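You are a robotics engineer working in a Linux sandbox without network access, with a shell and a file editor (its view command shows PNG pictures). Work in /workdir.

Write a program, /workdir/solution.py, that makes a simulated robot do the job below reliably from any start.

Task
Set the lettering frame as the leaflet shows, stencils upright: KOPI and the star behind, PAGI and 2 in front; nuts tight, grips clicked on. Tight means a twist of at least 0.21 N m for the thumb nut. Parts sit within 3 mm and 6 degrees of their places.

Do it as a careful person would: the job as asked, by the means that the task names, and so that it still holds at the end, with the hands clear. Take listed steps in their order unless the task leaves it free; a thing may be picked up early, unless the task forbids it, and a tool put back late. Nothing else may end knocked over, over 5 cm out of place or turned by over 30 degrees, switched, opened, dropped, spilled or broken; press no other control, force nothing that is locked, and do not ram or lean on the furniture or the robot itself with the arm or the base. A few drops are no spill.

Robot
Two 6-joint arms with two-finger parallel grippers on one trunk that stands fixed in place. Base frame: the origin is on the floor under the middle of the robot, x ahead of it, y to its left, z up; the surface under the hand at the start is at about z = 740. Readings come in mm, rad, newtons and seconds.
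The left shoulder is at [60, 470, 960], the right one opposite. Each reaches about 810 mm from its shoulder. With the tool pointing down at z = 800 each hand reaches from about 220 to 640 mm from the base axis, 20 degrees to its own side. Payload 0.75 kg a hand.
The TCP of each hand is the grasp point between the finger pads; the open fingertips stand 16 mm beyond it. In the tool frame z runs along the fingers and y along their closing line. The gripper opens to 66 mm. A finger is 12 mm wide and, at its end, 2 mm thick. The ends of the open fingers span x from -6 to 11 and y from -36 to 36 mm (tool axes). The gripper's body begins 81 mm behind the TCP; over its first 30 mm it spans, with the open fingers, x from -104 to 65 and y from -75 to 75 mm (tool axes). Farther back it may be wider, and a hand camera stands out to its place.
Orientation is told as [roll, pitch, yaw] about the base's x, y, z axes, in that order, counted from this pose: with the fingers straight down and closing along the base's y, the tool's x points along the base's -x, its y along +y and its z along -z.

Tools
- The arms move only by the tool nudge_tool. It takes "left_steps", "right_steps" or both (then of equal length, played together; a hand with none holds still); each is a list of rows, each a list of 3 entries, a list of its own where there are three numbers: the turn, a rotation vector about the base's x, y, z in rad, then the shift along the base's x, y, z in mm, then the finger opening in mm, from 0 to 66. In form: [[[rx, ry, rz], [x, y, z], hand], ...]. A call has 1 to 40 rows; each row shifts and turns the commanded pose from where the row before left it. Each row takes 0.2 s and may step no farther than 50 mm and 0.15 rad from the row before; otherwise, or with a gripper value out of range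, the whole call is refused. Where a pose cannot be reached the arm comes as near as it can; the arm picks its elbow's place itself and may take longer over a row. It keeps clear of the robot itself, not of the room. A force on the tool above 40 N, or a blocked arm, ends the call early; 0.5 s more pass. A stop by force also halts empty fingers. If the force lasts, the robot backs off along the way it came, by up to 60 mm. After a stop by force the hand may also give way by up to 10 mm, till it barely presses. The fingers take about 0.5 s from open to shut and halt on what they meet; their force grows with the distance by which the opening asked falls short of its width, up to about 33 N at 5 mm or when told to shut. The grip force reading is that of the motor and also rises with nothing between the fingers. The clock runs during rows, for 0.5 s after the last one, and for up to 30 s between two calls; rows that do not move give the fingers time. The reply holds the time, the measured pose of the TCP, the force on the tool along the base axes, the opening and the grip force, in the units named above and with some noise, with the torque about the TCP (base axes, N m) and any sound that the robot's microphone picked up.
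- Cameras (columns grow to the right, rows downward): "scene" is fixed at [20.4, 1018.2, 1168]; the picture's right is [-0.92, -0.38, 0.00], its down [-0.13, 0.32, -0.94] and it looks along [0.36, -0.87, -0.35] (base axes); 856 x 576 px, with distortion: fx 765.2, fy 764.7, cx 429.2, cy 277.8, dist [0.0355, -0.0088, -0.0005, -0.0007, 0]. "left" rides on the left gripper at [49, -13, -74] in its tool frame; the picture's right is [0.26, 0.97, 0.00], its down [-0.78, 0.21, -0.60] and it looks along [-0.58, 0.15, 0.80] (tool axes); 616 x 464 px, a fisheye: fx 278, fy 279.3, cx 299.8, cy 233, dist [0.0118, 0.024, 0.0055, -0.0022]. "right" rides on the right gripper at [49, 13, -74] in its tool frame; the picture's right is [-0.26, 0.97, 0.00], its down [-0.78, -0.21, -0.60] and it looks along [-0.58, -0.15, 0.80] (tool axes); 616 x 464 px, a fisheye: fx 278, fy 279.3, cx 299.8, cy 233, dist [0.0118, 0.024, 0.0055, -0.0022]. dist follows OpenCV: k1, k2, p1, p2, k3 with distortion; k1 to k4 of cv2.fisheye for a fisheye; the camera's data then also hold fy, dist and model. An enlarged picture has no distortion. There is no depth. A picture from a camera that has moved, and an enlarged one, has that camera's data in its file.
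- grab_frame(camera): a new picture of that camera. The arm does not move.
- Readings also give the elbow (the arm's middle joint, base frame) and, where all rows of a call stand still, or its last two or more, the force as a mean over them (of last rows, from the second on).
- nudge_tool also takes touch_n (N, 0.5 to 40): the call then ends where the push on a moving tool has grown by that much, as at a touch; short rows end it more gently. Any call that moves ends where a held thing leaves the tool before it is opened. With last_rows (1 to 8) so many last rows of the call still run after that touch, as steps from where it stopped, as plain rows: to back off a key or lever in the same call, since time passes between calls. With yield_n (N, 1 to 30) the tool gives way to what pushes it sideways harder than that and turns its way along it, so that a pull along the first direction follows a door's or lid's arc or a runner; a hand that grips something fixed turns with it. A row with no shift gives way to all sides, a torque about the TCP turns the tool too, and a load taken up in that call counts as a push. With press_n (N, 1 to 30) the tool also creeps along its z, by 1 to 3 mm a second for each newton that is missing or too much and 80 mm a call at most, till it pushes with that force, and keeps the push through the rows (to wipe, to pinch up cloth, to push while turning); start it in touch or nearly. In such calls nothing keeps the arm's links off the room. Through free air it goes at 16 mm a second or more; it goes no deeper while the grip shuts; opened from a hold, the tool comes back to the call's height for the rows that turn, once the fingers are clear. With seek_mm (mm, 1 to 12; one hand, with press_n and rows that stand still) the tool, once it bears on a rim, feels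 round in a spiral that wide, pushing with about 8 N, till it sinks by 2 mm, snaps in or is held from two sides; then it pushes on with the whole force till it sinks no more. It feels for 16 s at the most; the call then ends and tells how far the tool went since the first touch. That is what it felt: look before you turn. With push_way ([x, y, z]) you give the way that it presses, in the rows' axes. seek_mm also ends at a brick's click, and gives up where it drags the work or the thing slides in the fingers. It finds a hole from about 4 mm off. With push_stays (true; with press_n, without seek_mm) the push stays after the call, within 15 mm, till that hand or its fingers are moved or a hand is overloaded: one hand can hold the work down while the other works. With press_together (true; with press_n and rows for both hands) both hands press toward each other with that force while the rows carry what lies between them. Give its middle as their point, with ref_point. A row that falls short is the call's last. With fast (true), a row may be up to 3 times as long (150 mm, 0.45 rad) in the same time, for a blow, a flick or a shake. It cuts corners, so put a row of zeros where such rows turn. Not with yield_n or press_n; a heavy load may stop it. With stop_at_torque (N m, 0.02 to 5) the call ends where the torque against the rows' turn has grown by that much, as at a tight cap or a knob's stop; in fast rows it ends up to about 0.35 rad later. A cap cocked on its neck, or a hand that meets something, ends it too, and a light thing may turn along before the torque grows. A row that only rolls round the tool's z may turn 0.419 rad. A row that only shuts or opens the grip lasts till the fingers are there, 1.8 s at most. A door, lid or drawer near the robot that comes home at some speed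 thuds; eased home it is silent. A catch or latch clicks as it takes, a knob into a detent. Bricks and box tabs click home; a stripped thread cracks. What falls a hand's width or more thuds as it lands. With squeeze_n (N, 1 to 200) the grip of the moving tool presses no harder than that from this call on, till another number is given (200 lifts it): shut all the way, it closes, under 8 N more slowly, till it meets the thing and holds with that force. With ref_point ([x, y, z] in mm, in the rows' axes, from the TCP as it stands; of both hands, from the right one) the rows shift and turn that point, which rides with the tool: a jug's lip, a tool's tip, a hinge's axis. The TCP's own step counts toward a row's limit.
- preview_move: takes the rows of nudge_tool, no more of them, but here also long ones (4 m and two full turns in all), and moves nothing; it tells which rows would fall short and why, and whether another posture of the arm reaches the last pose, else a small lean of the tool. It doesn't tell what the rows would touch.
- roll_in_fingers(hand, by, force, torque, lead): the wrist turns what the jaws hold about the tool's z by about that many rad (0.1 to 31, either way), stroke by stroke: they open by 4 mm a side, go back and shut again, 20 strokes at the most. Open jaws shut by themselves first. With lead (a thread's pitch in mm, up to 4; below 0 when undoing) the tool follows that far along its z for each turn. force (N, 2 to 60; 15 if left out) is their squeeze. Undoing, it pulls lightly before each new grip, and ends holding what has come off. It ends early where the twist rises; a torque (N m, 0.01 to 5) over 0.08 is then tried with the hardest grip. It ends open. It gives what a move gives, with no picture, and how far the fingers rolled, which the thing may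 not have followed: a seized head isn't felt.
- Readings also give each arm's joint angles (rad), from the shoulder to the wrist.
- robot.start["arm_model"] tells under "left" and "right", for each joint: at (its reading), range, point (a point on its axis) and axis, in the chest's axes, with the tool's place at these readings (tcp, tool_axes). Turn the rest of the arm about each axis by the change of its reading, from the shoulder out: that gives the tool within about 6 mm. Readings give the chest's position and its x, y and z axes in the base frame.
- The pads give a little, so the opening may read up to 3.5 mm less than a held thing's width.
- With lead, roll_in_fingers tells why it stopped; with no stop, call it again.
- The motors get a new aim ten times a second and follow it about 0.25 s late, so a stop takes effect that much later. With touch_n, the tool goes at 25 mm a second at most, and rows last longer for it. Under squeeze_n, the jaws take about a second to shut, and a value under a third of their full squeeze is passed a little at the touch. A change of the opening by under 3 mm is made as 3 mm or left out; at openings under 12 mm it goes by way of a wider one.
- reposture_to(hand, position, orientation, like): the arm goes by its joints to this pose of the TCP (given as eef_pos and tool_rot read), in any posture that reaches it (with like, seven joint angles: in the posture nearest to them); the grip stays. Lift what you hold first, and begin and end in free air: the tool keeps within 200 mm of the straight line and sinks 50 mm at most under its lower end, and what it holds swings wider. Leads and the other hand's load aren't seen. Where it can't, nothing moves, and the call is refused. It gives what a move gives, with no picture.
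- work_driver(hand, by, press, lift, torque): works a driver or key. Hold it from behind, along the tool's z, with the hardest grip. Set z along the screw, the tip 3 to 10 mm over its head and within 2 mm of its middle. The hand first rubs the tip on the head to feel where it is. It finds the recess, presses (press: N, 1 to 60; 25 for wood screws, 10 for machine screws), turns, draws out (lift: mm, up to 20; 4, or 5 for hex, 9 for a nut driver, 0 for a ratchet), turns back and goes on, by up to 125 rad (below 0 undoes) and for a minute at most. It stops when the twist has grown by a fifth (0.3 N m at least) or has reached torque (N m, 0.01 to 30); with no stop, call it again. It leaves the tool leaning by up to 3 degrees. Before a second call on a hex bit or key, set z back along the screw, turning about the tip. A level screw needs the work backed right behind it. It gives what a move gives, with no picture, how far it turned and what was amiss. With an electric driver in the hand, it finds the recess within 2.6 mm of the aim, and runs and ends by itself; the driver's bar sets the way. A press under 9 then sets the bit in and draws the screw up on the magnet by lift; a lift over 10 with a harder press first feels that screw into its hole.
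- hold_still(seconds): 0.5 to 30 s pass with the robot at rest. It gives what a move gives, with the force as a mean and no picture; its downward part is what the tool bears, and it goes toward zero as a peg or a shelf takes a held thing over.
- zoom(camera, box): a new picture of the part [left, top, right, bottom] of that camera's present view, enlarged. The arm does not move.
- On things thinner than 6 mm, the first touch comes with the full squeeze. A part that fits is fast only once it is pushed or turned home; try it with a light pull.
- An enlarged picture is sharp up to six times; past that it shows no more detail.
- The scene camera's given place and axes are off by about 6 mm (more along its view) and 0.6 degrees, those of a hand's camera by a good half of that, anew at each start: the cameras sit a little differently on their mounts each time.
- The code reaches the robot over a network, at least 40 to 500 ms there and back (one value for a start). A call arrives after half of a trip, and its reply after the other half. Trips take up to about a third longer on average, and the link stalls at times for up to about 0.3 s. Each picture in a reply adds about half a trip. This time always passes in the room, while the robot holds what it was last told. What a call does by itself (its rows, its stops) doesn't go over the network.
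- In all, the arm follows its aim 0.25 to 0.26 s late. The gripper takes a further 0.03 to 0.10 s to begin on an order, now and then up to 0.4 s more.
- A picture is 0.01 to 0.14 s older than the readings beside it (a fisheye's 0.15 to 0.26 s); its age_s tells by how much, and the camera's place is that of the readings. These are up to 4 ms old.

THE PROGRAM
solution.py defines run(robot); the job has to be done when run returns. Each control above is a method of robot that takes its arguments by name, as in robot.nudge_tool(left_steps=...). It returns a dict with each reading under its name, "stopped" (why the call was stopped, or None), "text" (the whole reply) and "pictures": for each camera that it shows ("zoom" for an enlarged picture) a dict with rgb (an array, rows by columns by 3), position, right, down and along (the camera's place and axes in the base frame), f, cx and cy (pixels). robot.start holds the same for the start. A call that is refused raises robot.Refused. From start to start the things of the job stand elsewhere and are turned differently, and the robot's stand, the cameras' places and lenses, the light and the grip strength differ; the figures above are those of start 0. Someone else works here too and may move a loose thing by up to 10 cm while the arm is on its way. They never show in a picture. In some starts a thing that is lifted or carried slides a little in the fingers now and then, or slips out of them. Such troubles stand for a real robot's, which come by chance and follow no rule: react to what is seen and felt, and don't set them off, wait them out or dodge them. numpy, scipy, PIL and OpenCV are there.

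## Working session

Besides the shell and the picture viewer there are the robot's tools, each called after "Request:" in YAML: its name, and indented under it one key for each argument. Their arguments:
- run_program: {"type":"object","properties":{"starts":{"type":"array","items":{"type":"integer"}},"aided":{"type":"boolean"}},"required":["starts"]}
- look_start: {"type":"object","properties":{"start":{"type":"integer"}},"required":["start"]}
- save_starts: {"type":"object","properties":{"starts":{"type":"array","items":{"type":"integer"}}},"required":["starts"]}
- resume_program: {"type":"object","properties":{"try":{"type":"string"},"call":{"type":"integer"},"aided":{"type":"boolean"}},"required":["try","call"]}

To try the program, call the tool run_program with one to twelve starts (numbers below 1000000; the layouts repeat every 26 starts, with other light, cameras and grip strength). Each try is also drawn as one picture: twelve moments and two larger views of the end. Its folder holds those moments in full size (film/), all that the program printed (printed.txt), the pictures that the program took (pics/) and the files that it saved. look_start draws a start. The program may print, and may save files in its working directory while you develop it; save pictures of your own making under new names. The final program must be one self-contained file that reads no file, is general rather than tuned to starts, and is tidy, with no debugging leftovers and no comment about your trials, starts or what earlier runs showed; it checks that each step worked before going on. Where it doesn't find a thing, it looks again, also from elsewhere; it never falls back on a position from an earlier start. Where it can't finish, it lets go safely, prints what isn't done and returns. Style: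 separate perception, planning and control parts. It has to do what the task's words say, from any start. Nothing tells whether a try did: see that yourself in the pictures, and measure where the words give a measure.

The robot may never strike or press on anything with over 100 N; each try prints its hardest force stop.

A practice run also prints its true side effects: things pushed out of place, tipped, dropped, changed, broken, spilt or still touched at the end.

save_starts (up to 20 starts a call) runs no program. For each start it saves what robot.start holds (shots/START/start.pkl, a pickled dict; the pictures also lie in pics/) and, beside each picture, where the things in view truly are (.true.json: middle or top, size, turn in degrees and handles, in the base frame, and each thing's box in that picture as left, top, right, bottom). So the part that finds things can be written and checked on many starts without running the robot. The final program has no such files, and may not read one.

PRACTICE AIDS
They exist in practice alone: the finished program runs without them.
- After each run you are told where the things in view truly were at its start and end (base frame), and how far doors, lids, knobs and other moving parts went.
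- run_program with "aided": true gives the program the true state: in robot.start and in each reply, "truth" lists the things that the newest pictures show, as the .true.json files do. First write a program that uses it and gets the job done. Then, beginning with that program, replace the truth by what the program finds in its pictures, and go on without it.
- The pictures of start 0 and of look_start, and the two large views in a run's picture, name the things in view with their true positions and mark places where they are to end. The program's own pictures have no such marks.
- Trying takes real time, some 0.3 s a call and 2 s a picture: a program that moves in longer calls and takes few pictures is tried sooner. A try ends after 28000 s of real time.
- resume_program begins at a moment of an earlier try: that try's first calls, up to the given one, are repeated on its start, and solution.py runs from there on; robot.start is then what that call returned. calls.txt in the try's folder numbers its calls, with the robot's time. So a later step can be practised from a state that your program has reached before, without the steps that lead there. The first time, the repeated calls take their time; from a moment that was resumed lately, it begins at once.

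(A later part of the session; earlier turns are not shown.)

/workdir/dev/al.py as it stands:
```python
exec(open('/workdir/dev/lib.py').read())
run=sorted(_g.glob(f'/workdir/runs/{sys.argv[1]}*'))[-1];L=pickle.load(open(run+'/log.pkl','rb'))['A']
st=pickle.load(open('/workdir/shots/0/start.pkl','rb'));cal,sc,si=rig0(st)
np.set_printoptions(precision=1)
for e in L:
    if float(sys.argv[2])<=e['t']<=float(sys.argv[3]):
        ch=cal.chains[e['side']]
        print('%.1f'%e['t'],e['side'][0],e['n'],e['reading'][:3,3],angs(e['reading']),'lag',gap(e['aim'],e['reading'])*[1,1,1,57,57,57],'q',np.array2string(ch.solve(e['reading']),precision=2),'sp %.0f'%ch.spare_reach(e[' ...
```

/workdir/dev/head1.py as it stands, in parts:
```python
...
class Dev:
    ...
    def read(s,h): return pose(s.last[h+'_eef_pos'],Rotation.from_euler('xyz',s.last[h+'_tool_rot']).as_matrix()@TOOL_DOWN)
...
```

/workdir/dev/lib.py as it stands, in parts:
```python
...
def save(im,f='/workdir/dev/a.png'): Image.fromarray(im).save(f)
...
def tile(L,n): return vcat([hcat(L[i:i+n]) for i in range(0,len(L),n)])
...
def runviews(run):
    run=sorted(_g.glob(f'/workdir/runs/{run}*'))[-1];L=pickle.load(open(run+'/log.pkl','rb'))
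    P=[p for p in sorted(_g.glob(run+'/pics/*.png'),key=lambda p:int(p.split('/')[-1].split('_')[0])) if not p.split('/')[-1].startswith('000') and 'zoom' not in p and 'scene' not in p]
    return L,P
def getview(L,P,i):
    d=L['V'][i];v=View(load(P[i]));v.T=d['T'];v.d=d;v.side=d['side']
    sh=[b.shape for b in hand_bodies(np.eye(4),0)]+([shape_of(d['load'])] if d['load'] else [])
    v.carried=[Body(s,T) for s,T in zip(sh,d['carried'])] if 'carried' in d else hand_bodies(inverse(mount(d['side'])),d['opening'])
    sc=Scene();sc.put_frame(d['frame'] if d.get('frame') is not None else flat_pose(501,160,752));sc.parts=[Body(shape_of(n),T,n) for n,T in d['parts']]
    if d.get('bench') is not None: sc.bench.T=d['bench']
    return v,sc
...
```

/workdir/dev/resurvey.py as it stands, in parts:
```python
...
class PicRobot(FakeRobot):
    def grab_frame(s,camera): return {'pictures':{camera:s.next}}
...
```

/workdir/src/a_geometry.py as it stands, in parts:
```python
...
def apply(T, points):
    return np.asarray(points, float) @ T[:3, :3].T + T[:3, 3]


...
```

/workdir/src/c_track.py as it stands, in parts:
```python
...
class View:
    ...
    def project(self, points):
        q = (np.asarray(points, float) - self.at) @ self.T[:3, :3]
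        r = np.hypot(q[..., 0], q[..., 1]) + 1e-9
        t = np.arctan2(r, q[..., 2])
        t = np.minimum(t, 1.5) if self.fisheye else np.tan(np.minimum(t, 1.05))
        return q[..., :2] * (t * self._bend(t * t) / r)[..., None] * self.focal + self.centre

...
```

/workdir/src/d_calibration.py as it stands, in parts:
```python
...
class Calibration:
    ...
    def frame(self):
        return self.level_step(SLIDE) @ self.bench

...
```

```bash
cd /workdir; cat dev/lib.py dev/sum.sh dev/ed.py; grep -n "TROUBLE\|^pick\|DONE\|seated\|frame \|shortfall\|found\|gone" runs/038_start17/said.txt | cut -c1-200 | head -90
```

```text
import sys,glob,json,pickle,time
from PIL import Image
for f in sorted(glob.glob('/workdir/src/*.py')):
    exec(compile(open(f).read(),f,'exec'))
np.set_printoptions(precision=2,suppress=True,linewidth=170)
def load(path):
    d=json.load(open(path.replace('.png','.json')))
    d['rgb']=np.array(Image.open(path).convert('RGB'))
    return d
def save(im,f='/workdir/dev/a.png'): Image.fromarray(im).save(f)
def hcat(L):
    h=max(a.shape[0] for a in L);return np.hstack([np.pad(a,((0,h-a.shape[0]),(0,0),(0,0))) for a in L])
def vcat(L):
    w=max(a.shape[1] for a in L);return np.vstack([np.pad(a,((0,0),(0,w-a.shape[1]),(0,0))) for a in L])
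def tile(L,n): return vcat([hcat(L[i:i+n]) for i in range(0,len(L),n)])
def draw(view,outlines,k=2,crop=None,text=None,gam=1):
    im=cv2.resize(view.rgb,None,fx=k,fy=k,interpolation=cv2.INTER_CUBIC)
    if gam!=1: im=(255*(im/255.)**gam).astype(np.uint8)
    for o in outlines:
        if o.view is not view or not len(o): continue
        for p,f,m in zip(o.pixels(),o.found,o.misses()):
            q=(p+.5)*k-.5
            cv2.circle(im,(int(q[0]*16),int(q[1]*16)),16,(0,255,0) if f and abs(m)<1.3 else (255,0,255) if f else (255,255,0),-1,cv2.LINE_AA,4)
    if crop: im=np.ascontiguousarray(im[int(max(0,crop[1])*k):int(crop[3]*k),int(max(0,crop[0])*k):int(crop[2]*k)])
    if text: cv2.putText(im,text,(3,14),0,.5,(255,255,0))
    return im
def mount(h):
    s=1 if h=='right' else -1
    R=np.array([[-.26*s,.97,0],[-.78,-.21*s,-.6],[-.58,-.15*s,.8]]).T
    u,_,v=np.linalg.svd(R);return pose((49,13*s,-74),u@v)
DOWN0=np.diag([-1.,1,-1])
def toolpose(r,h): return pose(r[h+'_eef_pos'],Rotation.from_euler('xyz',r[h+'_tool_rot']).as_matrix()@DOWN0)
OFF={0:(0,0),1:(0,0),2:(-50,0),3:(0,50),4:(100,-100),5:(100,-50),6:(0,0),7:(50,-50),8:(0,-50),9:(0,-100),10:(0,50),11:(0,-100),12:(50,-50),13:(50,50),14:(50,-50),15:(0,0),16:(0,50),17:(0,-100),18:(0,0),19:(0,-100),20:(0,50),21:(0,0),22:(0,0),23:(0,0),24:(50,-50),25:(50,50)}
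def truth0(s):
    T={}
    for c in ['scene','left','right']:
        for t in json.load(open(f'/workdir/shots/{s%26}/pics/000_{c}.true.json'))['things']:
            T[(t['name'],tuple(t['centre']))]=t
    return list(T.values())
def scene0(s,F=(501,160)):
    ox,oy=OFF[s%26]
    T=flat_pose(F[0]+ox,F[1]+oy,752)
    B=[Body(FRAME,T,'frame'),Body(BENCH,T.copy(),'bench'),Body(PLATE,flat_pose(471+ox,485+oy,765,np.pi/2),'plate')]
    B+=[Body(STENCIL,flat_pose(*t['centre'],np.radians(t['yaw']+90)),t['name']) for t in truth0(s) if 'stencil' in t['name']]
    return B
def rig0(st):
    ch={h:Kinematics(st['arm_model'][h],np.array(st['chest position'])) for h in HANDS}
    M={h:inverse(toolpose(st,h))@View(st['pictures'][h]).told for h in HANDS}
    cal=Calibration(ch,M);sc=Scene();return cal,sc,Sight(cal,sc)
def replay(run):
    L=pickle.load(open(f'runs/{run}/log.pkl','rb'));st=L[0]['start'];cal,sc,si=rig0(st)
    v=si.view(st['pictures']['left'],'left',66);si.fit_mount(v);assert si.find_frame(v)
    si.fit_mount(si.view(st['pictures']['right'],'right',66));V=[]
    for e in L[1:]:
        if 'pic' not in e: continue
        v=si.view(e['pic'],e['h'],e['opening']);si.fit_mount(v);ok=si.find_frame(v) if e['first'] else si.localise(v)
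        v.ok=ok;v.rel=inverse(sc.frame.T)@v.T;V.append(v)
    for v in V: si.localise(v,learn=False)
    return cal,sc,si,V
import glob as _g
R9=sorted(p.split('/')[-1] for p in _g.glob('/workdir/runs/009_*'))
def fullscene(run):
    cal,sc,si,V=replay(run)
    for n,T in pickle.load(open(f'dev/parts_{run}.pkl','rb')): sc.parts.append(Body({'stencil':STENCIL,'nut':NUT,'grip':KNOB}[n],T,n))
    return cal,sc,si,V
def angs(T): return (tool_angles(T)/DEG).round().astype(int)
def shape_of(n): return {'nut':NUT,'grip':KNOB,'plate':PLATE}.get(n,STENCIL)
def runviews(run):
    run=sorted(_g.glob(f'/workdir/runs/{run}*'))[-1];L=pickle.load(open(run+'/log.pkl','rb'))
    P=[p for p in sorted(_g.glob(run+'/pics/*.png'),key=lambda p:int(p.split('/')[-1].split('_')[0])) if not p.split('/')[-1].startswith('000') and 'zoom' not in p and 'scene' not in p]
    return L,P
def getview(L,P,i):
    d=L['V'][i];v=View(load(P[i]));v.T=d['T'];v.d=d;v.side=d['side']
    sh=[b.shape for b in hand_bodies(np.eye(4),0)]+([shape_of(d['load'])] if d['load'] else [])
    v.carried=[Body(s,T) for s,T in zip(sh,d['carried'])] if 'carried' in d else hand_bodies(inverse(mount(d['side'])),d['opening'])
    sc=Scene();sc.put_frame(d['frame'] if d.get('frame') is not None else flat_pose(501,160,752));sc.parts=[Body(shape_of(n),T,n) for n,T in d['parts']]
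    if d.get('bench') is not None: sc.bench.T=d['bench']
    return v,sc
def show(run,idx,k=1,n=3,f='dev/a.png',over=True,crop=None):
    L,P=runviews(run);ims=[]
    for i in idx:
        v,sc=getview(L,P,i);O=[Outline(v,b,sc.bodies) for b in sc.bodies] if over else []
        if v.d['load'] and over:
            h=v.hand[-1];v.carried=v.carried[:-1];O.append(Outline(v,h,sc.bodies,behind=METAL))
        for o in O: o.search(3)
        ims.append(draw(v,O,k,crop,f"{i%len(L['V'])} {v.side} t={v.d['t']:.0f} {v.d['placed']} {v.d['share']:.2f} {v.d['count']}",.8))
    save(tile(ims,n),f)
exec(open('/workdir/dev/tail.py').read().split('def dump')[0])
class FakeRobot:
    def __init__(s,st): s.start=st
def offline(path,s=0): return restore(FakeRobot(pickle.load(open(f'/workdir/shots/{s}/start.pkl','rb'))),path)
for d in "$@"; do echo == $d; grep -E "TROUBLE|TIGHTENED|heard|DONE|stopped|FELL|BLOCK|swivel" /workdir/runs/$d/said.txt | sed -e 's/TIGHTENED \([0-9.]*\) by \([-0-9]*\) slips \([0-9]\).*/T\1,\2,\3/; s/TROUBLE /!/; s/DONE.*/#/; s/the //g' | cut -c1-110 | paste -sd'|' | sed 's/  */ /g'; done
def sub(p,a,b):
    p='/workdir/src/'+p+'.py';s=open(p).read();assert s.count(a)==1,(p,a,s.count(a));open(p,'w').write(s.replace(a,b))
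def between(p,a,b,new):
    p='/workdir/src/'+p+'.py';s=open(p).read();assert s.count(a)==1,(p,a,s.count(a));i=s.index(a);k=s.index(b,i) if b else len(s);open(p,'w').write(s[:i]+new+s[k:])
1:  found [('I', [410, -265, 760], 0), ('I', [511, -189, 760], 0), ('*', [568, -351, 760], 0), ('7', [487, -344, 760], 0), ('P', [333, -186, 760], 0), ('2', [327, -258, 760], 0), ('K', [493, -272, 760
2:  found [('plate', [506, 377, 765], 0)] of ['plate']
3:  found [('grip', [375, 231, 772], 0), ('grip', [280, -108, 760], 0)] of ['grip', 'grip']
4:  found [('nut', [306, -50, 760], 0), ('nut', [366, 80, 760], 0), ('nut', [311, 150, 752], 53), ('nut', [317, 10, 760], 4)] of ['nut', 'nut', 'nut', 'nut']
5:DONE finding the frame and the parts
7:shortfall 61.90870681723118
8:DONE bringing the frame within reach
10:pick I [ 409.5 -264.7  760. ] right 52 [85 45  0] skew 0 cost 7.3 last True t 44.0
19:  seated I 0.74 [-0.3 -0.1 -0.5] [-0.1  0.4  0.6] slide [-1.2  0.1 -0.1] view 16
20:pick P [ 332.9 -186.   760. ] right 40 [-5  0  0] skew 0 cost 8.0 last False t 78.1
27:pick P [ 352.3 -108.2  759.9] left 52 [ 90 -30   0] skew 0 cost 4.5 last True t 98.4
35:  seated P 0.83 [-0.8 -0.8 -1.5] [ 0.6 -0.1  0.1] slide [ 0.1  0.2 -0.1] view 22
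36:pick * [ 567.7 -350.8  760. ] right 52 [-95 -23   0] skew 0 cost 7.3 last True t 125.7
44:  seated * 0.77 [-3.8  0.3  0. ] [-1.2  6.4 -0.3] slide [-0.1 -0.5 -0. ] view 25
45:TROUBLE set_stencil the stencil has not sunk into its pocket t 150.9
46:TROUBLE set_stencil no grip reaches t 158.1
47:TROUBLE set_stencil no grip reaches t 160.3
48:TROUBLE set_stencil no grip reaches t 208.4
49:pick O [ 320.3 -329.1  759.9] right 40 [-5  0  0] skew 0 cost 7.8 last False t 208.4
57:pick O [362.8 -30.4 760.1] left 52 [ 90 -15   0] skew 0 cost 3.9 last True t 237.1
65:  seated O 0.85 [-0.7  0.9 -0.7] [-0.9 -0.8  0.3] slide [ 0.1 -0.1 -0.2] view 48
66:pick K [ 492.3 -272.   759.7] right 52 [-95  -1   0] skew 0 cost 7.5 last False t 259.2
68:TROUBLE set_stencil the part is not where it was t 267.6
69:  found [('K', [420, -285, 760], 0)] of ['K']
70:pick K [ 420.3 -285.2  760. ] right 52 [84  0  0] skew 0 cost 7.4 last False t 279.7
77:pick K [362.5 -31.1 759.7] left 52 [-68   8   0] skew 0 cost 3.6 last True t 300.1
85:  seated K 0.8 [-0.5  0.5  0.9] [ 0.7 -0.2  0.4] slide [ 0.4 -0.2 -0.3] view 58
86:TROUBLE set_stencil no grip reaches t 326.3
87:TROUBLE set_stencil no grip reaches t 331.2
88:TROUBLE set_stencil no grip reaches t 333.1
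89:TROUBLE set_stencil no grip reaches t 375.8
90:shortfall 61.909675953156125
91:pick nut [366.3  80.5 759.6] left 27.5 [-122    0    0] skew 0 cost 3.4 last True t 375.8
97:pick nut [316.5   9.9 759.9] left 27.5 [54 -5 -1] skew 0 cost 3.6 last True t 403.8
103:pick nut [305.6 -49.8 759.7] left 27.5 [-74   8   0] skew 0 cost 3.8 last True t 422.9
112:  frame [-2.3  4.1  0.   0.   0.   2.4]
113:pick * [537.2 -41.3 766.7] left 52 [109 -34   7] skew 24 cost 9.0 last True t 466.4
115:TROUBLE set_stencil the part is not where it was t 473.1
117:  found [('*', [511, -33, 767], 14)] of ['*']
118:TROUBLE set_stencil no grip reaches t 485.1
119:TROUBLE set_stencil no grip reaches t 490.0
120:TROUBLE set_stencil no grip reaches t 532.5
121:shortfall 61.68104669431932
122:pick grip [375.5 230.7 772.3] left 27.5 [2 0 0] skew 0 cost 3.3 last True t 532.5
131:pick nut [359.6 162.7 759.8] left 27.5 [-90   0   0] skew 0 cost 3.6 last True t 563.5
141:  frame [-4.6  1.7  0.   0.   0.   1.7]
142:pick * [510.3 -34.4 766.7] right 52 [88 45 14] skew 0 cost 14.1 last False t 607.0
144:TROUBLE set_stencil the part is not where it was t 615.2
145:  found [] of ['*']
146:  found [] of ['*']
147:  found [] of ['*']
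148:  found [] of ['*']
149:  found [('*', [483, -35, 765], 14)] of ['*']
150:TROUBLE set_stencil no grip reaches t 756.6
151:TROUBLE set_stencil no grip reaches t 767.9
152:TROUBLE set_stencil no grip reaches t 814.4
158:    j.work_through(step);say('DONE',name);checkpoint(j,'s%d'%(k+1));dump()
180:  frame [-6.6 -8.5  0.   0.   0.  -2.2]
```

```bash
cd /workdir; sed -n '10,19p;36,44p;77,85p;108,116p;137,145p;175,182p' runs/038_start17/said.txt | cut -c1-220; python3 - <<'E'
import sys;sys.path.insert(0,'dev')
exec(open('dev/lib.py').read())
L,P=runviews('038_start17')
for i,d in enumerate(L['V']):
    if d['t']>300: print(i,d['side'],int(d['t']),d['placed'],d['T'][:3,3].round().astype(int),end=' | ')
E
```

```text
pick I [ 409.5 -264.7  760. ] right 52 [85 45  0] skew 0 cost 7.3 last True t 44.0
  seen 0.81 [-0.8  1.4 -0.5] view 14
  sign I [1.9 1.9] I [ 1.9  1.9 20. ]
  miss [0.6 0.1 0.9] opening 50.8 grip force 32.9
  grip 0.67 [-0.9 -0.4  0.3] [0.5 1.1 0.2] view 15 True 0.94 109 [0.  0.4 0.8]
  place [543.1   2.3 768. ] [85 46  0] hover miss [-0.3  0.1 -1. ] end miss [0.5 0.3 2.3] [-5.6 -4.1  3.9]
  place [543.1   2.3 768. ] [86 47  0] hover miss [-0.3  0.1 -1. ] end miss [0.  1.  1.3] [ 9.1  6.7 -1.2]
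  place [543.1   2.3 768. ] [85 46  0] hover miss [-0.3  0.1 -1. ] end miss [-1.1  0.7 -0.7] [ 0.5  2.8 -0.6]
  sign I [89.6 89.6] K [19.  19.6 20.3]
  seated I 0.74 [-0.3 -0.1 -0.5] [-0.1  0.4  0.6] slide [-1.2  0.1 -0.1] view 16
pick * [ 567.7 -350.8  760. ] right 52 [-95 -23   0] skew 0 cost 7.3 last True t 125.7
  seen 0.85 [-0.1  0.2 -0.7] view 23
  sign * [ 4.2 71.3] * [ 4.2 71.3 96.1]
  miss [ 0.8 -0.6 -0. ] opening 50.8 grip force 32.7
  grip 0.77 [-0.  -0.2  1.5] [-0.1 -0.7 -0.1] view 24 True 0.99 135 [-0.3  0.2  0.5]
  place [539.5 -42.2 774. ] [-95 -24   1] hover miss [-0.4 -0.6 -1.2] end miss [2.  0.1 4.6] [2.5 0.8 2.3]
  place [539.5 -42.2 774. ] [-95 -24   0] hover miss [-0.4 -0.6 -1.2] end miss [-2.4 -0.9 -3. ] [-3.1 -2.4  1.3]
  sign * [ 4.1 72.9] * [ 4.1 72.9 99.6]
  seated * 0.77 [-3.8  0.3  0. ] [-1.2  6.4 -0.3] slide [-0.1 -0.5 -0. ] view 25
pick K [362.5 -31.1 759.7] left 52 [-68   8   0] skew 0 cost 3.6 last True t 300.1
  seen 0.87 [ 0.2  0.3 -0.1] view 56
  sign K [ 8.4 49.2] K [ 8.4 46.4 46.7]
  miss [ 0.5  0.2 -0.3] opening 50.8 grip force 33.2
  grip 0.72 [-1.4 -0.1 -0.1] [ 0.2 -0.6  0.3] view 57 True 0.99 97 [-0.1  0.1 -0. ]
  place [555.5 134.7 768. ] [-95   7   0] hover miss [ 0.1  0.9 -1.3] end miss [0.6 0.3 1.6] [-4.   2.6  4.3]
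  place [555.5 134.7 768. ] [-95   7   0] hover miss [ 0.1  0.9 -1.3] end miss [-0.8 -0.1 -1.3] [ 3.3 -1.8  3.2]
  sign K [10.7 50.3] K [10.7 44.7 45. ]
  seated K 0.8 [-0.5  0.5  0.9] [ 0.7 -0.2  0.4] slide [ 0.4 -0.2 -0.3] view 58
  lies 0.85 [-0.  -1.1  0.1]
  dragged [-15.   -5.5  -0.    0.    0.    0.3] [ 14.5 -11.2  -5.7] 30.0
  dragged [-6.7 -5.3 -0.   0.   0.  -1.1] [12.9 -7.6 -4.3] 30.0
  dragged [-1.7 -2.4 -0.   0.   0.  -1.9] [ 5.2  2.1 -4.6] 30.0
  frame [-2.3  4.1  0.   0.   0.   2.4]
pick * [537.2 -41.3 766.7] left 52 [109 -34   7] skew 24 cost 9.0 last True t 466.4
  seen 0.35 [0. 0. 0.] view 87
TROUBLE set_stencil the part is not where it was t 473.1
  [90] left ok 0.87 173 29 [ 0.6 -0.6  0.5] [-0.3 -0.3  0. ]
  dragged [-16.   -6.1  -0.    0.    0.   -0.9] [12.  -9.  -6.8] 30.0
  dragged [-6.6 -6.  -0.   0.   0.  -1.4] [12.6 -6.6 -4.4] 29.8
  dragged [ 4.8  0.2 -0.  -0.   0.  -1.2] [-1.6 10.   0.2] 30.0
  dragged [ 4.6  0.7 -0.  -0.  -0.  -0.3] [-3.6 11.2  5.2] 30.0
  frame [-4.6  1.7  0.   0.   0.   1.7]
pick * [510.3 -34.4 766.7] right 52 [88 45 14] skew 0 cost 14.1 last False t 607.0
  seen 0.32 [0. 0. 0.] view 115
TROUBLE set_stencil the part is not where it was t 615.2
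  found [] of ['*']

  dragged [19.9  9.2  0.  -0.  -0.   0.2] [-15.3  10.9   5.3] 30.0
  dragged [ 5.7  6.2  0.  -0.  -0.   2.6] [-14.6   8.    3. ] 30.0
  dragged [ 5.6  6.1  0.   0.  -0.   2.3] [-4.6 -4.4  2.4] 30.0
  dragged [ 5.7  5.9  0.   0.  -0.   2. ] [-4.7 -9.4 -3.1] 30.0
  frame [-6.6 -8.5  0.   0.   0.  -2.2]
55 right 300 True [365 -75 875] | 56 left 308 True [324  27 876] | 57 left 319 True [550 204 872] | 58 left 326 True [548 203 885] | 59 left 331 True [371 135 932] | 60 left 333 True [371 135 932] | 61 left 334 True [371 135 932] | 62 left 336 True [416 118 959] | 63 left 338 True [416 190 895] | 64 left 342 True [338  32 960] | 65 left 344 True [353 182 960] | 66 left 347 True [364 341 958] | 67 left 349 True [529 358 958] | 68 right 355 True [ 395 -110  975] | 69 right 358 True [ 370 -134  896] | 70 right 361 True [334 -34 960] | 71 right 364 True [ 336 -193  960] | 72 right 366 True [ 327 -314  960] | 73 right 368 True [ 451 -264  961] | 74 right 371 True [ 491 -208  946] | 75 right 375 True [ 540 -347  957] | 76 left 387 True [380 127 881] | 77 left 396 False [312 148 871] | 78 left 403 True [317 150 883] | 79 left 407 False [301 -29 887] | 80 left 415 False [375 245 868] | 81 left 422 True [377 244 886] | 82 left 427 True [276   4 877] | 83 left 435 True [294 104 863] | 84 left 444 True [296 103 877] | 85 left 448 True [442  10 877] | 86 left 466 True [355 134 916] | 87 left 473 True [562 -23 905] | 88 left 480 True [347 143 932] | 89 left 483 True [438  49 895] | 90 left 485 True [397  71 924] | 91 left 490 True [346 143 933] | 92 left 491 True [346 143 933] | 93 left 493 True [392 126 957] | 94 left 495 True [371 178 897] | 95 left 499 True [340  33 959] | 96 left 501 True [351 183 960] | 97 left 503 True [364 341 958] | 98 left 506 True [529 359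 959] | 99 right 512 True [348 -89 977] | 100 right 514 True [ 349 -131  897] | 101 right 518 True [336 -33 959] | 102 right 520 True [ 339 -193  959] | 103 right 523 True [ 325 -313  959] | 104 right 525 True [ 450 -262  959] | 105 right 528 True [ 489 -207  946] | 106 right 532 True [ 540 -346  957] | 107 left 542 True [330 218 898] | 108 left 551 True [322 247 889] | 109 left 563 True [323 246 899] | 110 left 568 True [346 210 883] | 111 left 578 True [303 180 871] | 112 left 584 True [307 180 887] | 113 left 588 True [417  14 877] | 114 left 607 True [331 137 917] | 115 right 615 True [ 512 -132  839] | 116 right 619 True [331 -37 933] | 117 right 621 True [435 -91 927] | 118 right 624 True [371 -52 925] | 119 right 643 True [430 -93 951] | 120 right 664 True [ 488 -140  927] | 121 right 688 True [466 -58 896] | 122 left 717 True [366 127 957] | 123 left 719 True [347 181 896] | 124 left 722 True [340  34 960] | 125 left 725 True [353 182 961] | 126 left 727 True [366 339 961] | 127 left 730 True [528 358 957] | 128 right 736 True [323 -89 977] | 129 right 738 True [ 323 -133  894] | 130 right 742 True [335 -33 960] | 131 right 745 True [ 339 -194  959] | 132 right 747 True [ 326 -312  959] | 133 right 749 True [ 453 -264  959] | 134 right 752 True [ 492 -206  944] | 135 right 756 True [ 540 -347  959] | 136 right 767 True [330 -40 932] | 137 right 769 True [331 -39 932] | 138 left 776 True [366 129 959] | 139 left 778 True [346 180 898] | 140 left 781 True [338  33 959] | 141 left 783 True [352 181 958] | 142 left 786 True [365 342 959] | 143 left 788 True [527 359 958] | 144 right 794 True [323 -90 977] | 145 right 797 True [ 324 -134  894] | 146 right 800 True [336 -32 959] | 147 right 803 True [ 338 -194  961] | 148 right 805 True [ 327 -314  961] | 149 right 807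 True [ 450 -263  959] | 150 right 810 True [ 491 -208  945] | 151 right 814 True [ 541 -347  959] | 152 left 824 True [389  15 876] | 153 left 843 True [363 123 916] | 
```

```bash
cd /workdir; cat dev/show.py; grep -h shortfall runs/03[3-8]*/said.txt | head -30; for d in runs/03[3-8]*; do echo $d $(grep -m1 shortfall $d/said.txt) $(grep -c "not sunk" $d/said.txt); done
```

```text
exec(open('/workdir/dev/lib.py').read())
import argparse
p=argparse.ArgumentParser();p.add_argument('run');p.add_argument('idx',type=int,nargs='+');p.add_argument('-k',type=float,default=1);p.add_argument('-n',type=int,default=3);p.add_argument('-f',default='dev/a.png');p.add_argument('-r',action='store_true');p.add_argument('-c',type=int,nargs=4)
a=p.parse_args();show(a.run,a.idx,a.k,a.n,a.f,not a.r,a.c)
shortfall 136.3115440250839
shortfall 92.09451324473173
shortfall 31.802975064378074
shortfall 142.86440610373256
shortfall 139.15945905757349
shortfall 65.04240693791382
shortfall -8.306320532975406
shortfall -9.902215372060596
shortfall 27.716447044453275
shortfall 25.384405675236167
shortfall 25.352172945376196
shortfall 91.68533837838913
shortfall 95.57453381727692
shortfall 27.359632241582403
shortfall -11.833234040406637
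shortfall 61.90870681723118
shortfall 61.909675953156125
shortfall 61.68104669431932
shortfall 64.43555214864898
shortfall 63.92738999538278
shortfall 63.8436505216755
runs/033_start31 shortfall 136.3115440250839 3
runs/033_start33 shortfall 92.09451324473173 1
runs/033_start39 shortfall 31.802975064378074 2
runs/034_start56 shortfall 142.86440610373256 1
runs/034_start63 shortfall 65.04240693791382 2
runs/034_start72 shortfall -8.306320532975406 0
runs/035_start55 shortfall -9.902215372060596 5
runs/035_start58 shortfall 27.716447044453275 0
runs/035_start64 shortfall 91.68533837838913 1
runs/035_start66 shortfall 95.57453381727692 3
runs/036_start55 0
runs/037_start55 0
runs/038_start15 shortfall 27.359632241582403 0
runs/038_start16 shortfall -11.833234040406637 3
runs/038_start17 shortfall 61.90870681723118 1
runs/038_start8 shortfall 64.43555214864898 0
```

```bash
cd /workdir; python3 dev/show.py 038_start17 58 63 86 94 114 123 -k 1 -n 3 -r
```

```text
(no output)
```

View /workdir/dev/a.png

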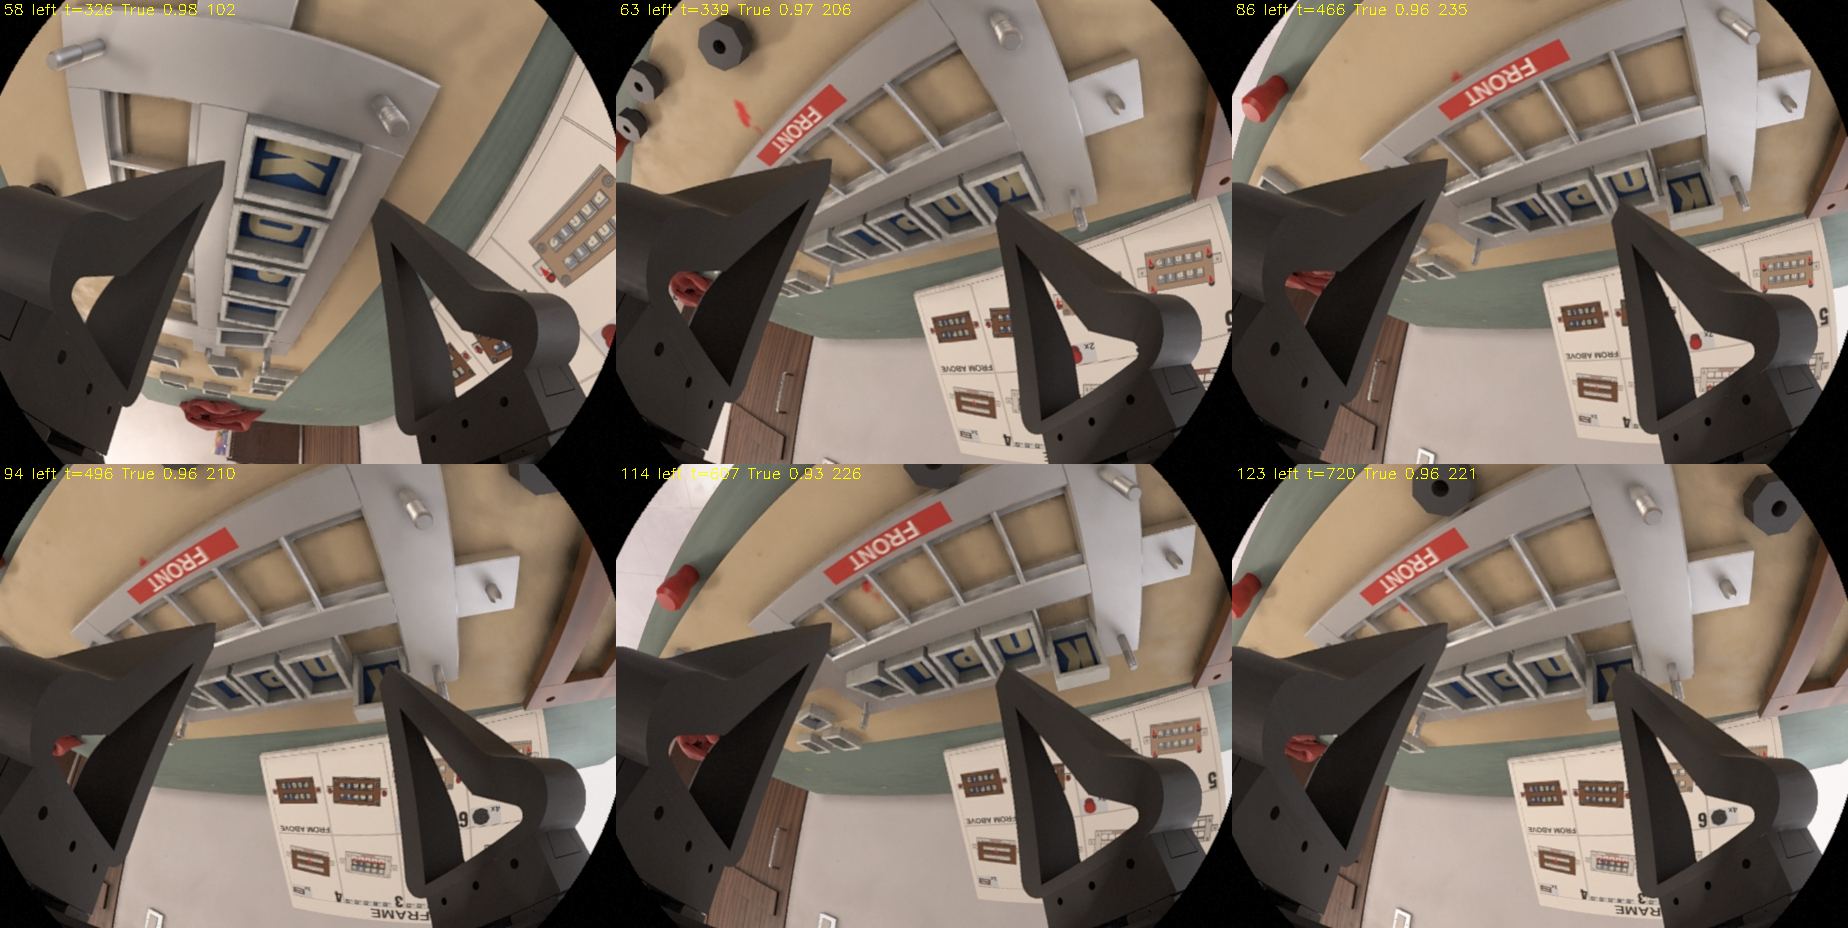

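```bash
cd /workdir; python3 dev/show.py 038_start17 76 80 81 83 84 85 -k 1 -n 3 -r; sed -n '91,108p' runs/038_start17/said.txt | cut -c1-200; ls runs/038_start17; cat runs/038_start17/printed.txt | tail -5
```

```text
pick nut [366.3  80.5 759.6] left 27.5 [-122    0    0] skew 0 cost 3.4 last True t 375.8
  seen 0.84 [-0.1 -0.8  0.1] view 76
  miss [-0.5  0.7  0.3] opening 26.7 grip force 32.5
  grip 0.81 [ 0.1 -0.   0.2] [-0.2 -1.6  0.1] view 77 False 0.73 24 [ 0.  -0.1  0.1]
  place [359.  163.  760.1] [ 0 -1  0] hover miss [-0.   0.1 -1. ] end miss [ 1.2 -0.5 -0.2] [ 0.8 -1.4  1.9]
  lies 0.82 [ 0.7  0.  -0.1]
pick nut [316.5   9.9 759.9] left 27.5 [54 -5 -1] skew 0 cost 3.6 last True t 403.8
  seen 0.73 [0.  0.3 0.1] view 79
  miss [-1.5 -0.4  0.3] opening 26.7 grip force 33.3
  grip 0.77 [-0.1  0.1 -0.3] [ 0.  -1.7  0.3] view 80 False 0.79 23 [ 0.2 -0.   0.2]
  place [422.  256.  760.1] [ 0 -2  0] hover miss [-0.1  0.6  0.7] end miss [-2.8  1.8  0.5] [-3.1  2.8  8. ]
  lies 0.68 [-2.4  2.2  0.2]
pick nut [305.6 -49.8 759.7] left 27.5 [-74   8   0] skew 0 cost 3.8 last True t 422.9
  seen 0.84 [-0.3 -0.4  0.4] view 82
  miss [0.7 0.4 0.1] opening 26.7 grip force 33.2
  grip 0.85 [0.1 0.1 0.6] [-0.  -0.7  0. ] view 83 True 0.94 51 [ 0.2 -0.1  0.1]
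  place [351.  117.  760.1] [0 7 0] hover miss [ 0.3  0.8 -1.1] end miss [ 0.4 -1.   0. ] [ 0.8 -1.   2.1]
  lies 0.85 [-0.  -1.1  0.1]
calls.txt
film
film.png
log.pkl
pics
printed.txt
s1.ckpt
s2.ckpt
said.txt
solution.py
FAILED OutOfReach('no grip reaches') ['bringing the frame within reach']
troubles 17 bugs 0 MB 719
```

View /workdir/dev/a.png

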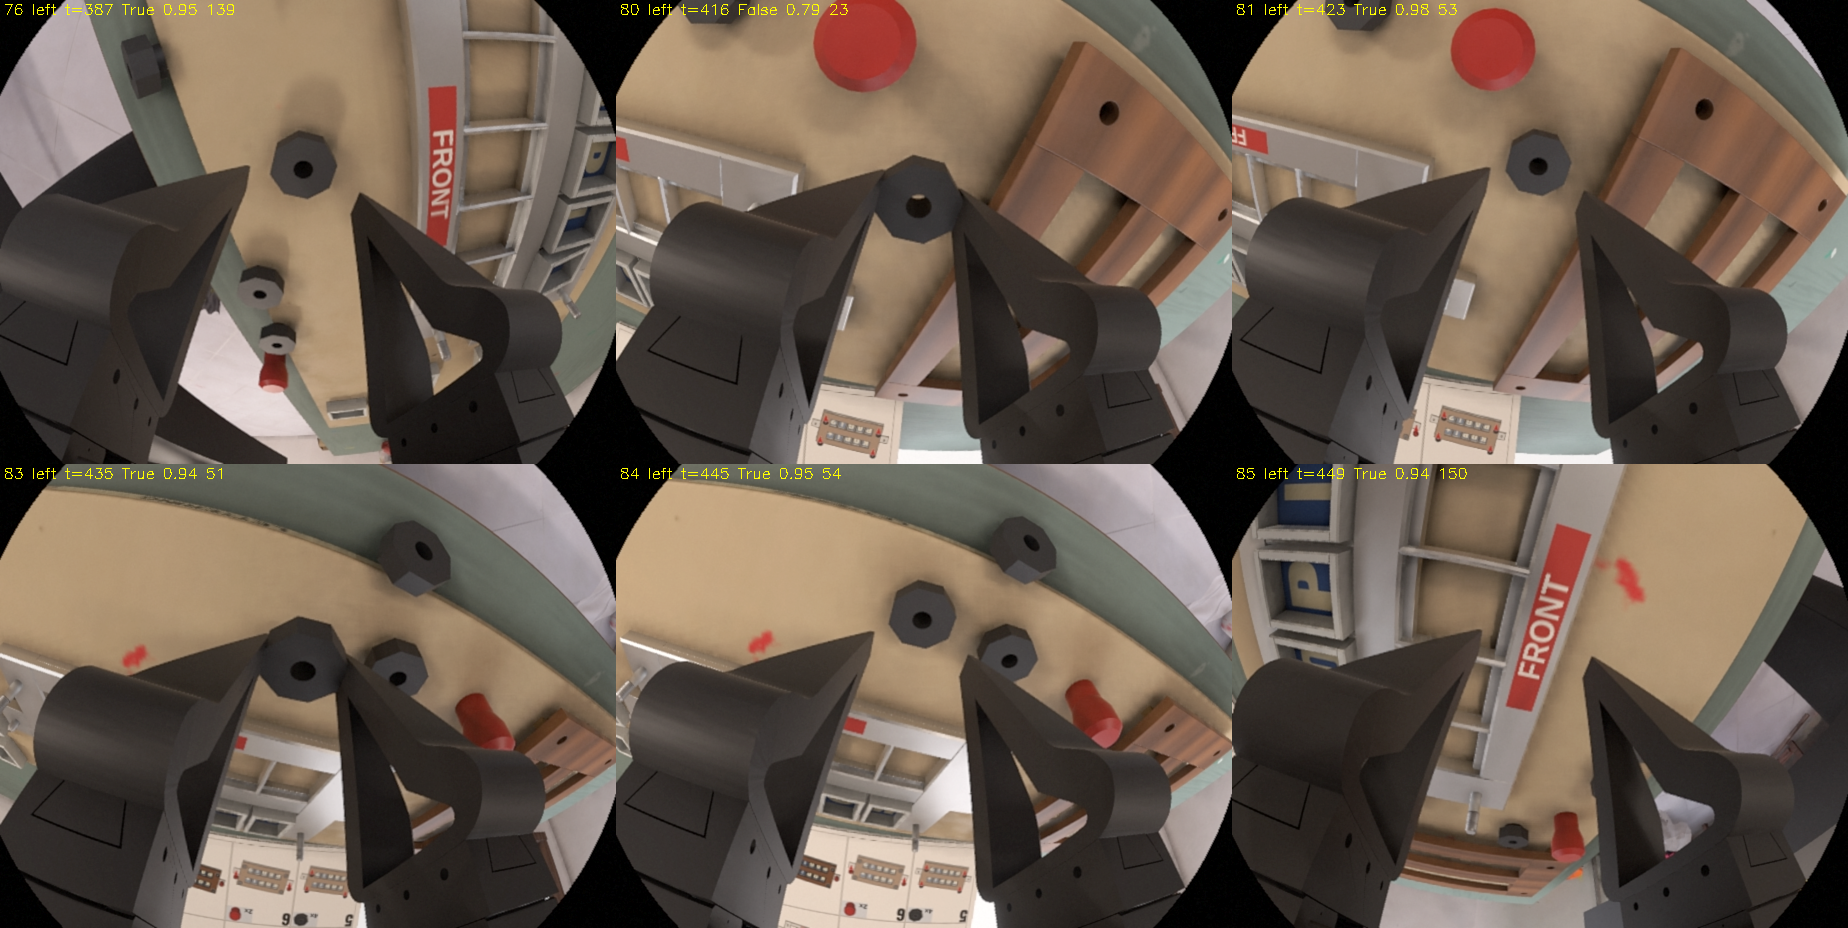

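```bash
cd /workdir; ls runs/038_start17/film; python3 - <<'E'
exec(open('dev/lib.py').read())
L,P=runviews('038_start17')
ims=[]
for i in [58,59,62,63,64,65,66,67,68,69,70,78,86]:
    v,sc=getview(L,P,i)
    c=v.project(apply(sc.frame.T,[(45,89,20)]))[0]
    x,y=int(c[0]),int(c[1])
    if not(0<x<616 and 0<y<464): continue
    im=np.pad(v.rgb,((70,70),(70,70),(0,0)))[y:y+140,x:x+140]
    im=cv2.resize(im,None,fx=2.5,fy=2.5,interpolation=cv2.INTER_CUBIC);cv2.putText(im,'%d t%d'%(i,v.d['t']),(3,14),0,.5,(255,255,0));ims.append(im)
save(tile(ims,5))
E
```

```text
00_0s.png
01_33s.png
02_66s.png
03_102s.png
04_146s.png
05_191s.png
06_268s.png
07_335s.png
08_458s.png
09_643s.png
10_725s.png
11_847s.png
```

View /workdir/dev/a.png

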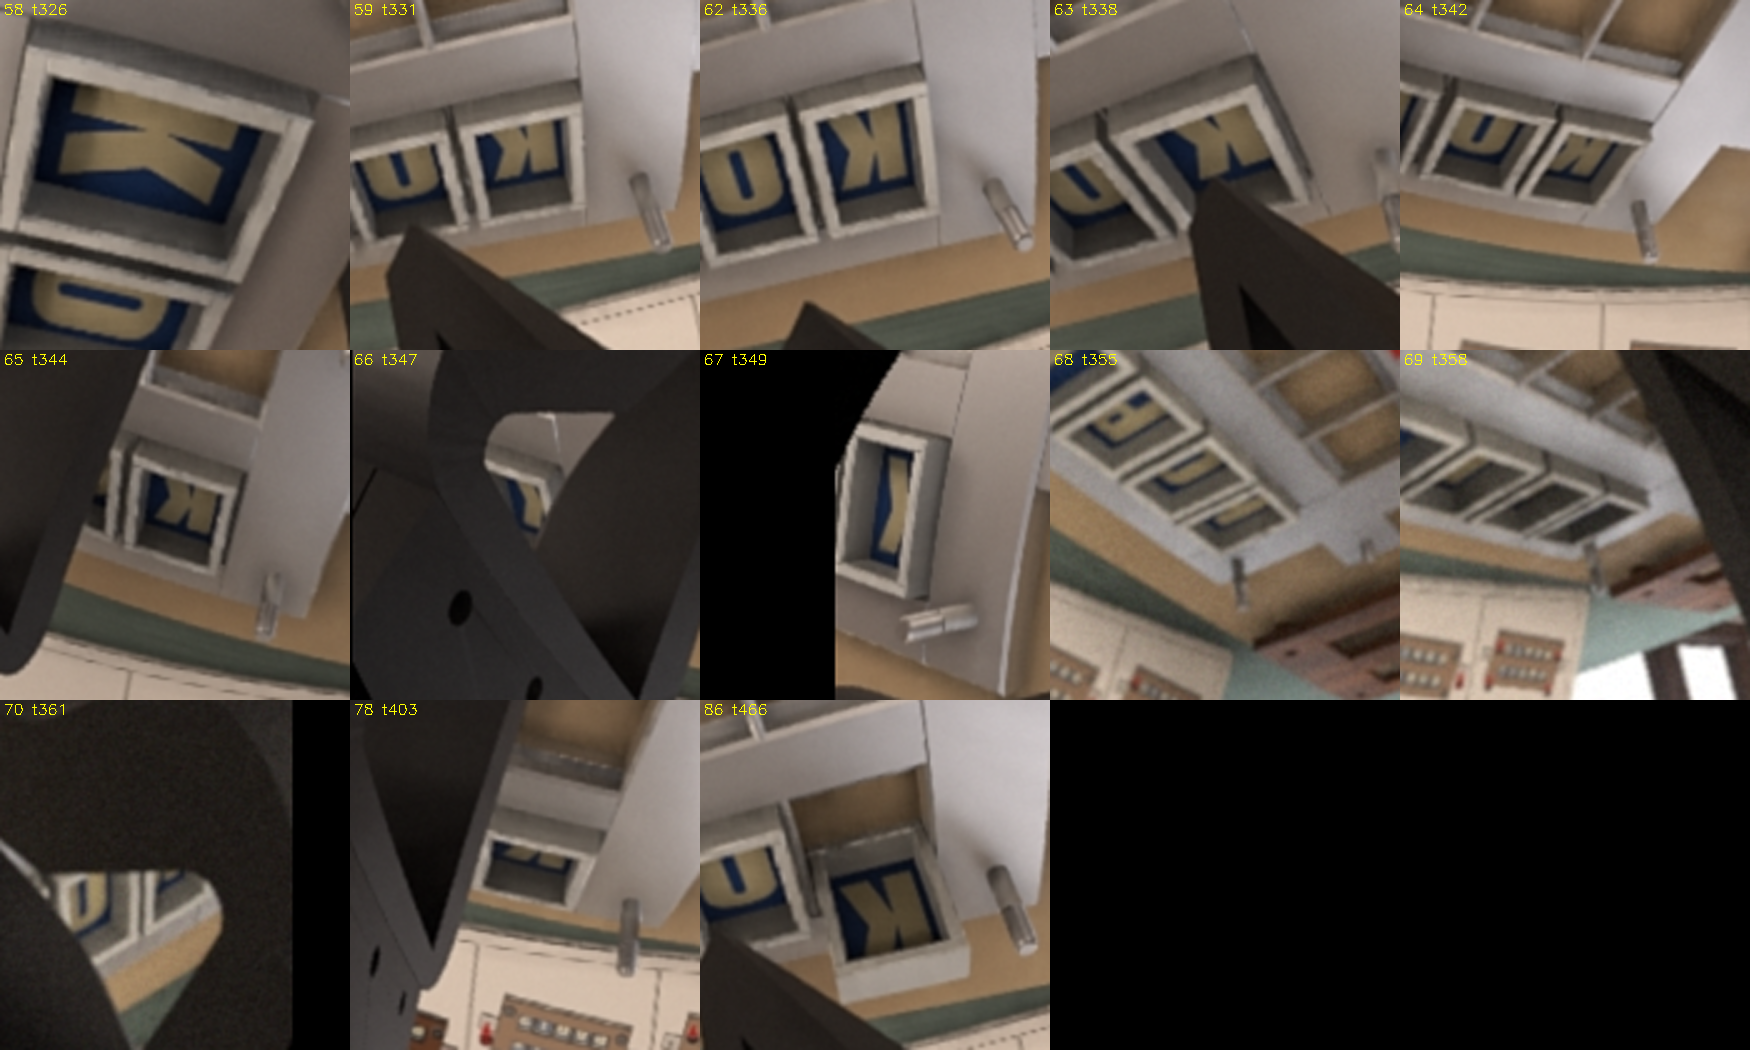

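View /workdir/runs/038_start17/film/08_458s.png

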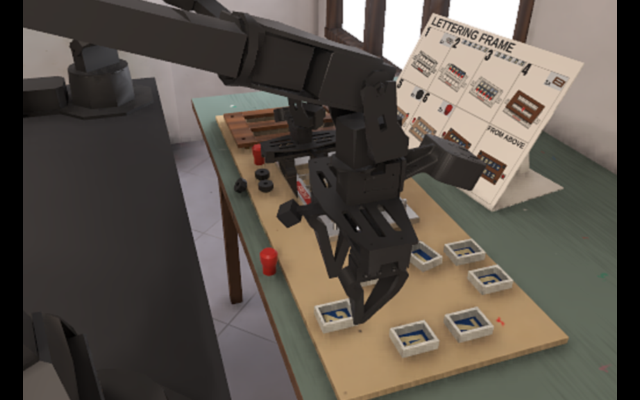

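```bash
cd /workdir; python3 dev/al.py 038_start17 444 468; awk '{print}' runs/038_start17/calls.txt | grep -n "" | sed -n '1,3p'; grep -E " 4(4[0-9]|5[0-9]|6[0-7])\.[0-9]" runs/038_start17/calls.txt | cut -c1-100
```

```text
444.9 l 2 [341.3 109.7 808.9] [1 8 1] lag [ 6.2 -6.3  9.2 -1.  -0.9  0.4] q [ 0.96  0.53  1.69 -0.16  0.86  1.09] sp 160 F [ 0.6 -0.6 -4.5] 34.9 [-0.2 -0.8  0.5] 
448.8 l 12 [426.6  62.5 801.4] [86  1 -1] lag [ 3.5 -3.7 -0.8 -1.6  0.6  0.4] q [ 0.85  0.87  1.07 -0.03  1.2   2.37] sp 55 F [-5.9  7.6  0.2] 40.7 [ 0.4  0.7 -0.2] 
450.2 l 1 [426.8  62.3 801.5] [86  1 -1] lag [ 3.3 -3.5 -0.9 -1.6  0.6  0.4] q [ 0.85  0.87  1.07 -0.03  1.2   2.37] sp 55 F [-5.6  6.6  0.2] 40.7 [0. 0. 0.] 
451.3 l 2 [426.   63.  787.2] [86  1 -1] lag [ 2.3 -2.4 -5.2 -1.3  1.   0.2] q [ 0.85  0.88  1.09 -0.03  1.16  2.37] sp 56 F [ 1.  -1.1  2.7] 40.7 [-0.1  1.3  0.6] 
452.4 l 2 [425.6  62.3 771.3] [86  1 -1] lag [ 4.5 -3.8 -2.2 -1.6  0.5 -0. ] q [ 0.85  0.91  1.09 -0.03  1.14  2.37] sp 54 F [-5.5  4.7  3.5] 40.7 [-0.5  0.7 -0.3] 
453.6 l 1 [426.   62.  771.2] [86  1 -1] lag [ 4.1 -3.5 -2.1 -1.5  0.5  0. ] q [ 0.85  0.91  1.09 -0.03  1.14  2.37] sp 53 F [-1.7  1.3  1.5] 30.0 [0. 0. 0.] 
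455.5 l 6 [414.8  68.8 771.9] [86  0 -2] lag [ -9.2 -13.3  11.   -2.1   0.7   0.7] q [ 0.86  0.86  1.2  -0.03  1.06  2.38] sp 69 F [ 14.5 -11.2  -5.7] 30.0 [0. 0. 0.] 
457.0 l 4 [406.5  67.9 772. ] [87  1 -2] lag [-15.7 -19.3  10.6  -2.4   0.5  -0.5] q [ 0.87  0.84  1.22 -0.03  1.06  2.41] sp 73 F [12.9 -7.6 -4.3] 30.0 [0. 0. 0.] 
458.3 l 2 [401.8  64.6 771.8] [88  1 -2] lag [-17.8 -21.2   8.8  -2.1   0.8  -2.5] q [ 0.88  0.84  1.23 -0.04  1.06  2.44] sp 73 F [ 5.2  2.1 -4.6] 30.0 [0. 0. 0.] 
459.2 l 1 [397.8  63.  772.1] [89  1 -1] lag [ 8.7 -4.2  9.3 -2.4 -0.4  0. ] q [ 0.89  0.84  1.22 -0.03  1.07  2.45] sp 73 F [-3.1  2.5 -6.5] 30.0 [0. 0. 0.] 
460.3 l 1 [399.3  63.  772.7] [89  1 -2] lag [ 7.2 -4.2  8.7 -2.3 -0.3  0. ] q [ 0.89  0.84  1.22 -0.03  1.07  2.45] sp 73 F [-0.4  1.  -1.7] 38.9 [0. 0. 0.] 
461.5 l 2 [399.7  62.3 807.4] [89  1 -1] lag [ 5.6 -6.8 15.  -2.9 -0.6  0.3] q [ 0.89  0.79  1.2  -0.03  1.15  2.45] sp 73 F [ 0.  -0.5 -4. ] 38.9 [ 0.3 -0.8 -0.3] 
466.4 l 19 [403.7  87.7 866.2] [-46  23   3] lag [ 3.2 -2.8  8.9 -0.9 -1.6  0.3] q [ 0.87  0.44  1.68 -0.12  0.63  0.14] sp 162 F [ 4.9 -5.3 -2. ] 65.9 [ 0.3  0.4 -0.3] 
1:1 2.5 s nudge_tool
2:2 5.0 s nudge_tool
3:3 5.2 s grab_frame
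294 440.5 s nudge_tool
295 441.5 s nudge_tool
296 442.6 s nudge_tool
297 443.7 s nudge_tool
298 444.9 s nudge_tool
299 445.1 s grab_frame
300 448.8 s nudge_tool
301 449.0 s grab_frame
302 450.2 s nudge_tool
303 451.3 s nudge_tool
304 452.4 s nudge_tool
305 453.6 s nudge_tool
306 455.5 s nudge_tool
307 457.0 s nudge_tool
308 458.3 s nudge_tool
309 459.2 s nudge_tool
310 460.3 s nudge_tool
311 461.5 s nudge_tool
312 466.4 s nudge_tool
313 466.6 s grab_frame
```

```bash
cd /workdir; cat > solution.py <<'E'
def run(robot):
    r=robot.grab_frame(camera='scene')
    for t in r['truth']['things'] if isinstance(r['truth'],dict) else r['truth']:
        if 'K' in t['name'] or 'frame' in t['name']: print(t['name'],t.get('centre'),t.get('yaw'))
E
```

```text
(no output)
```

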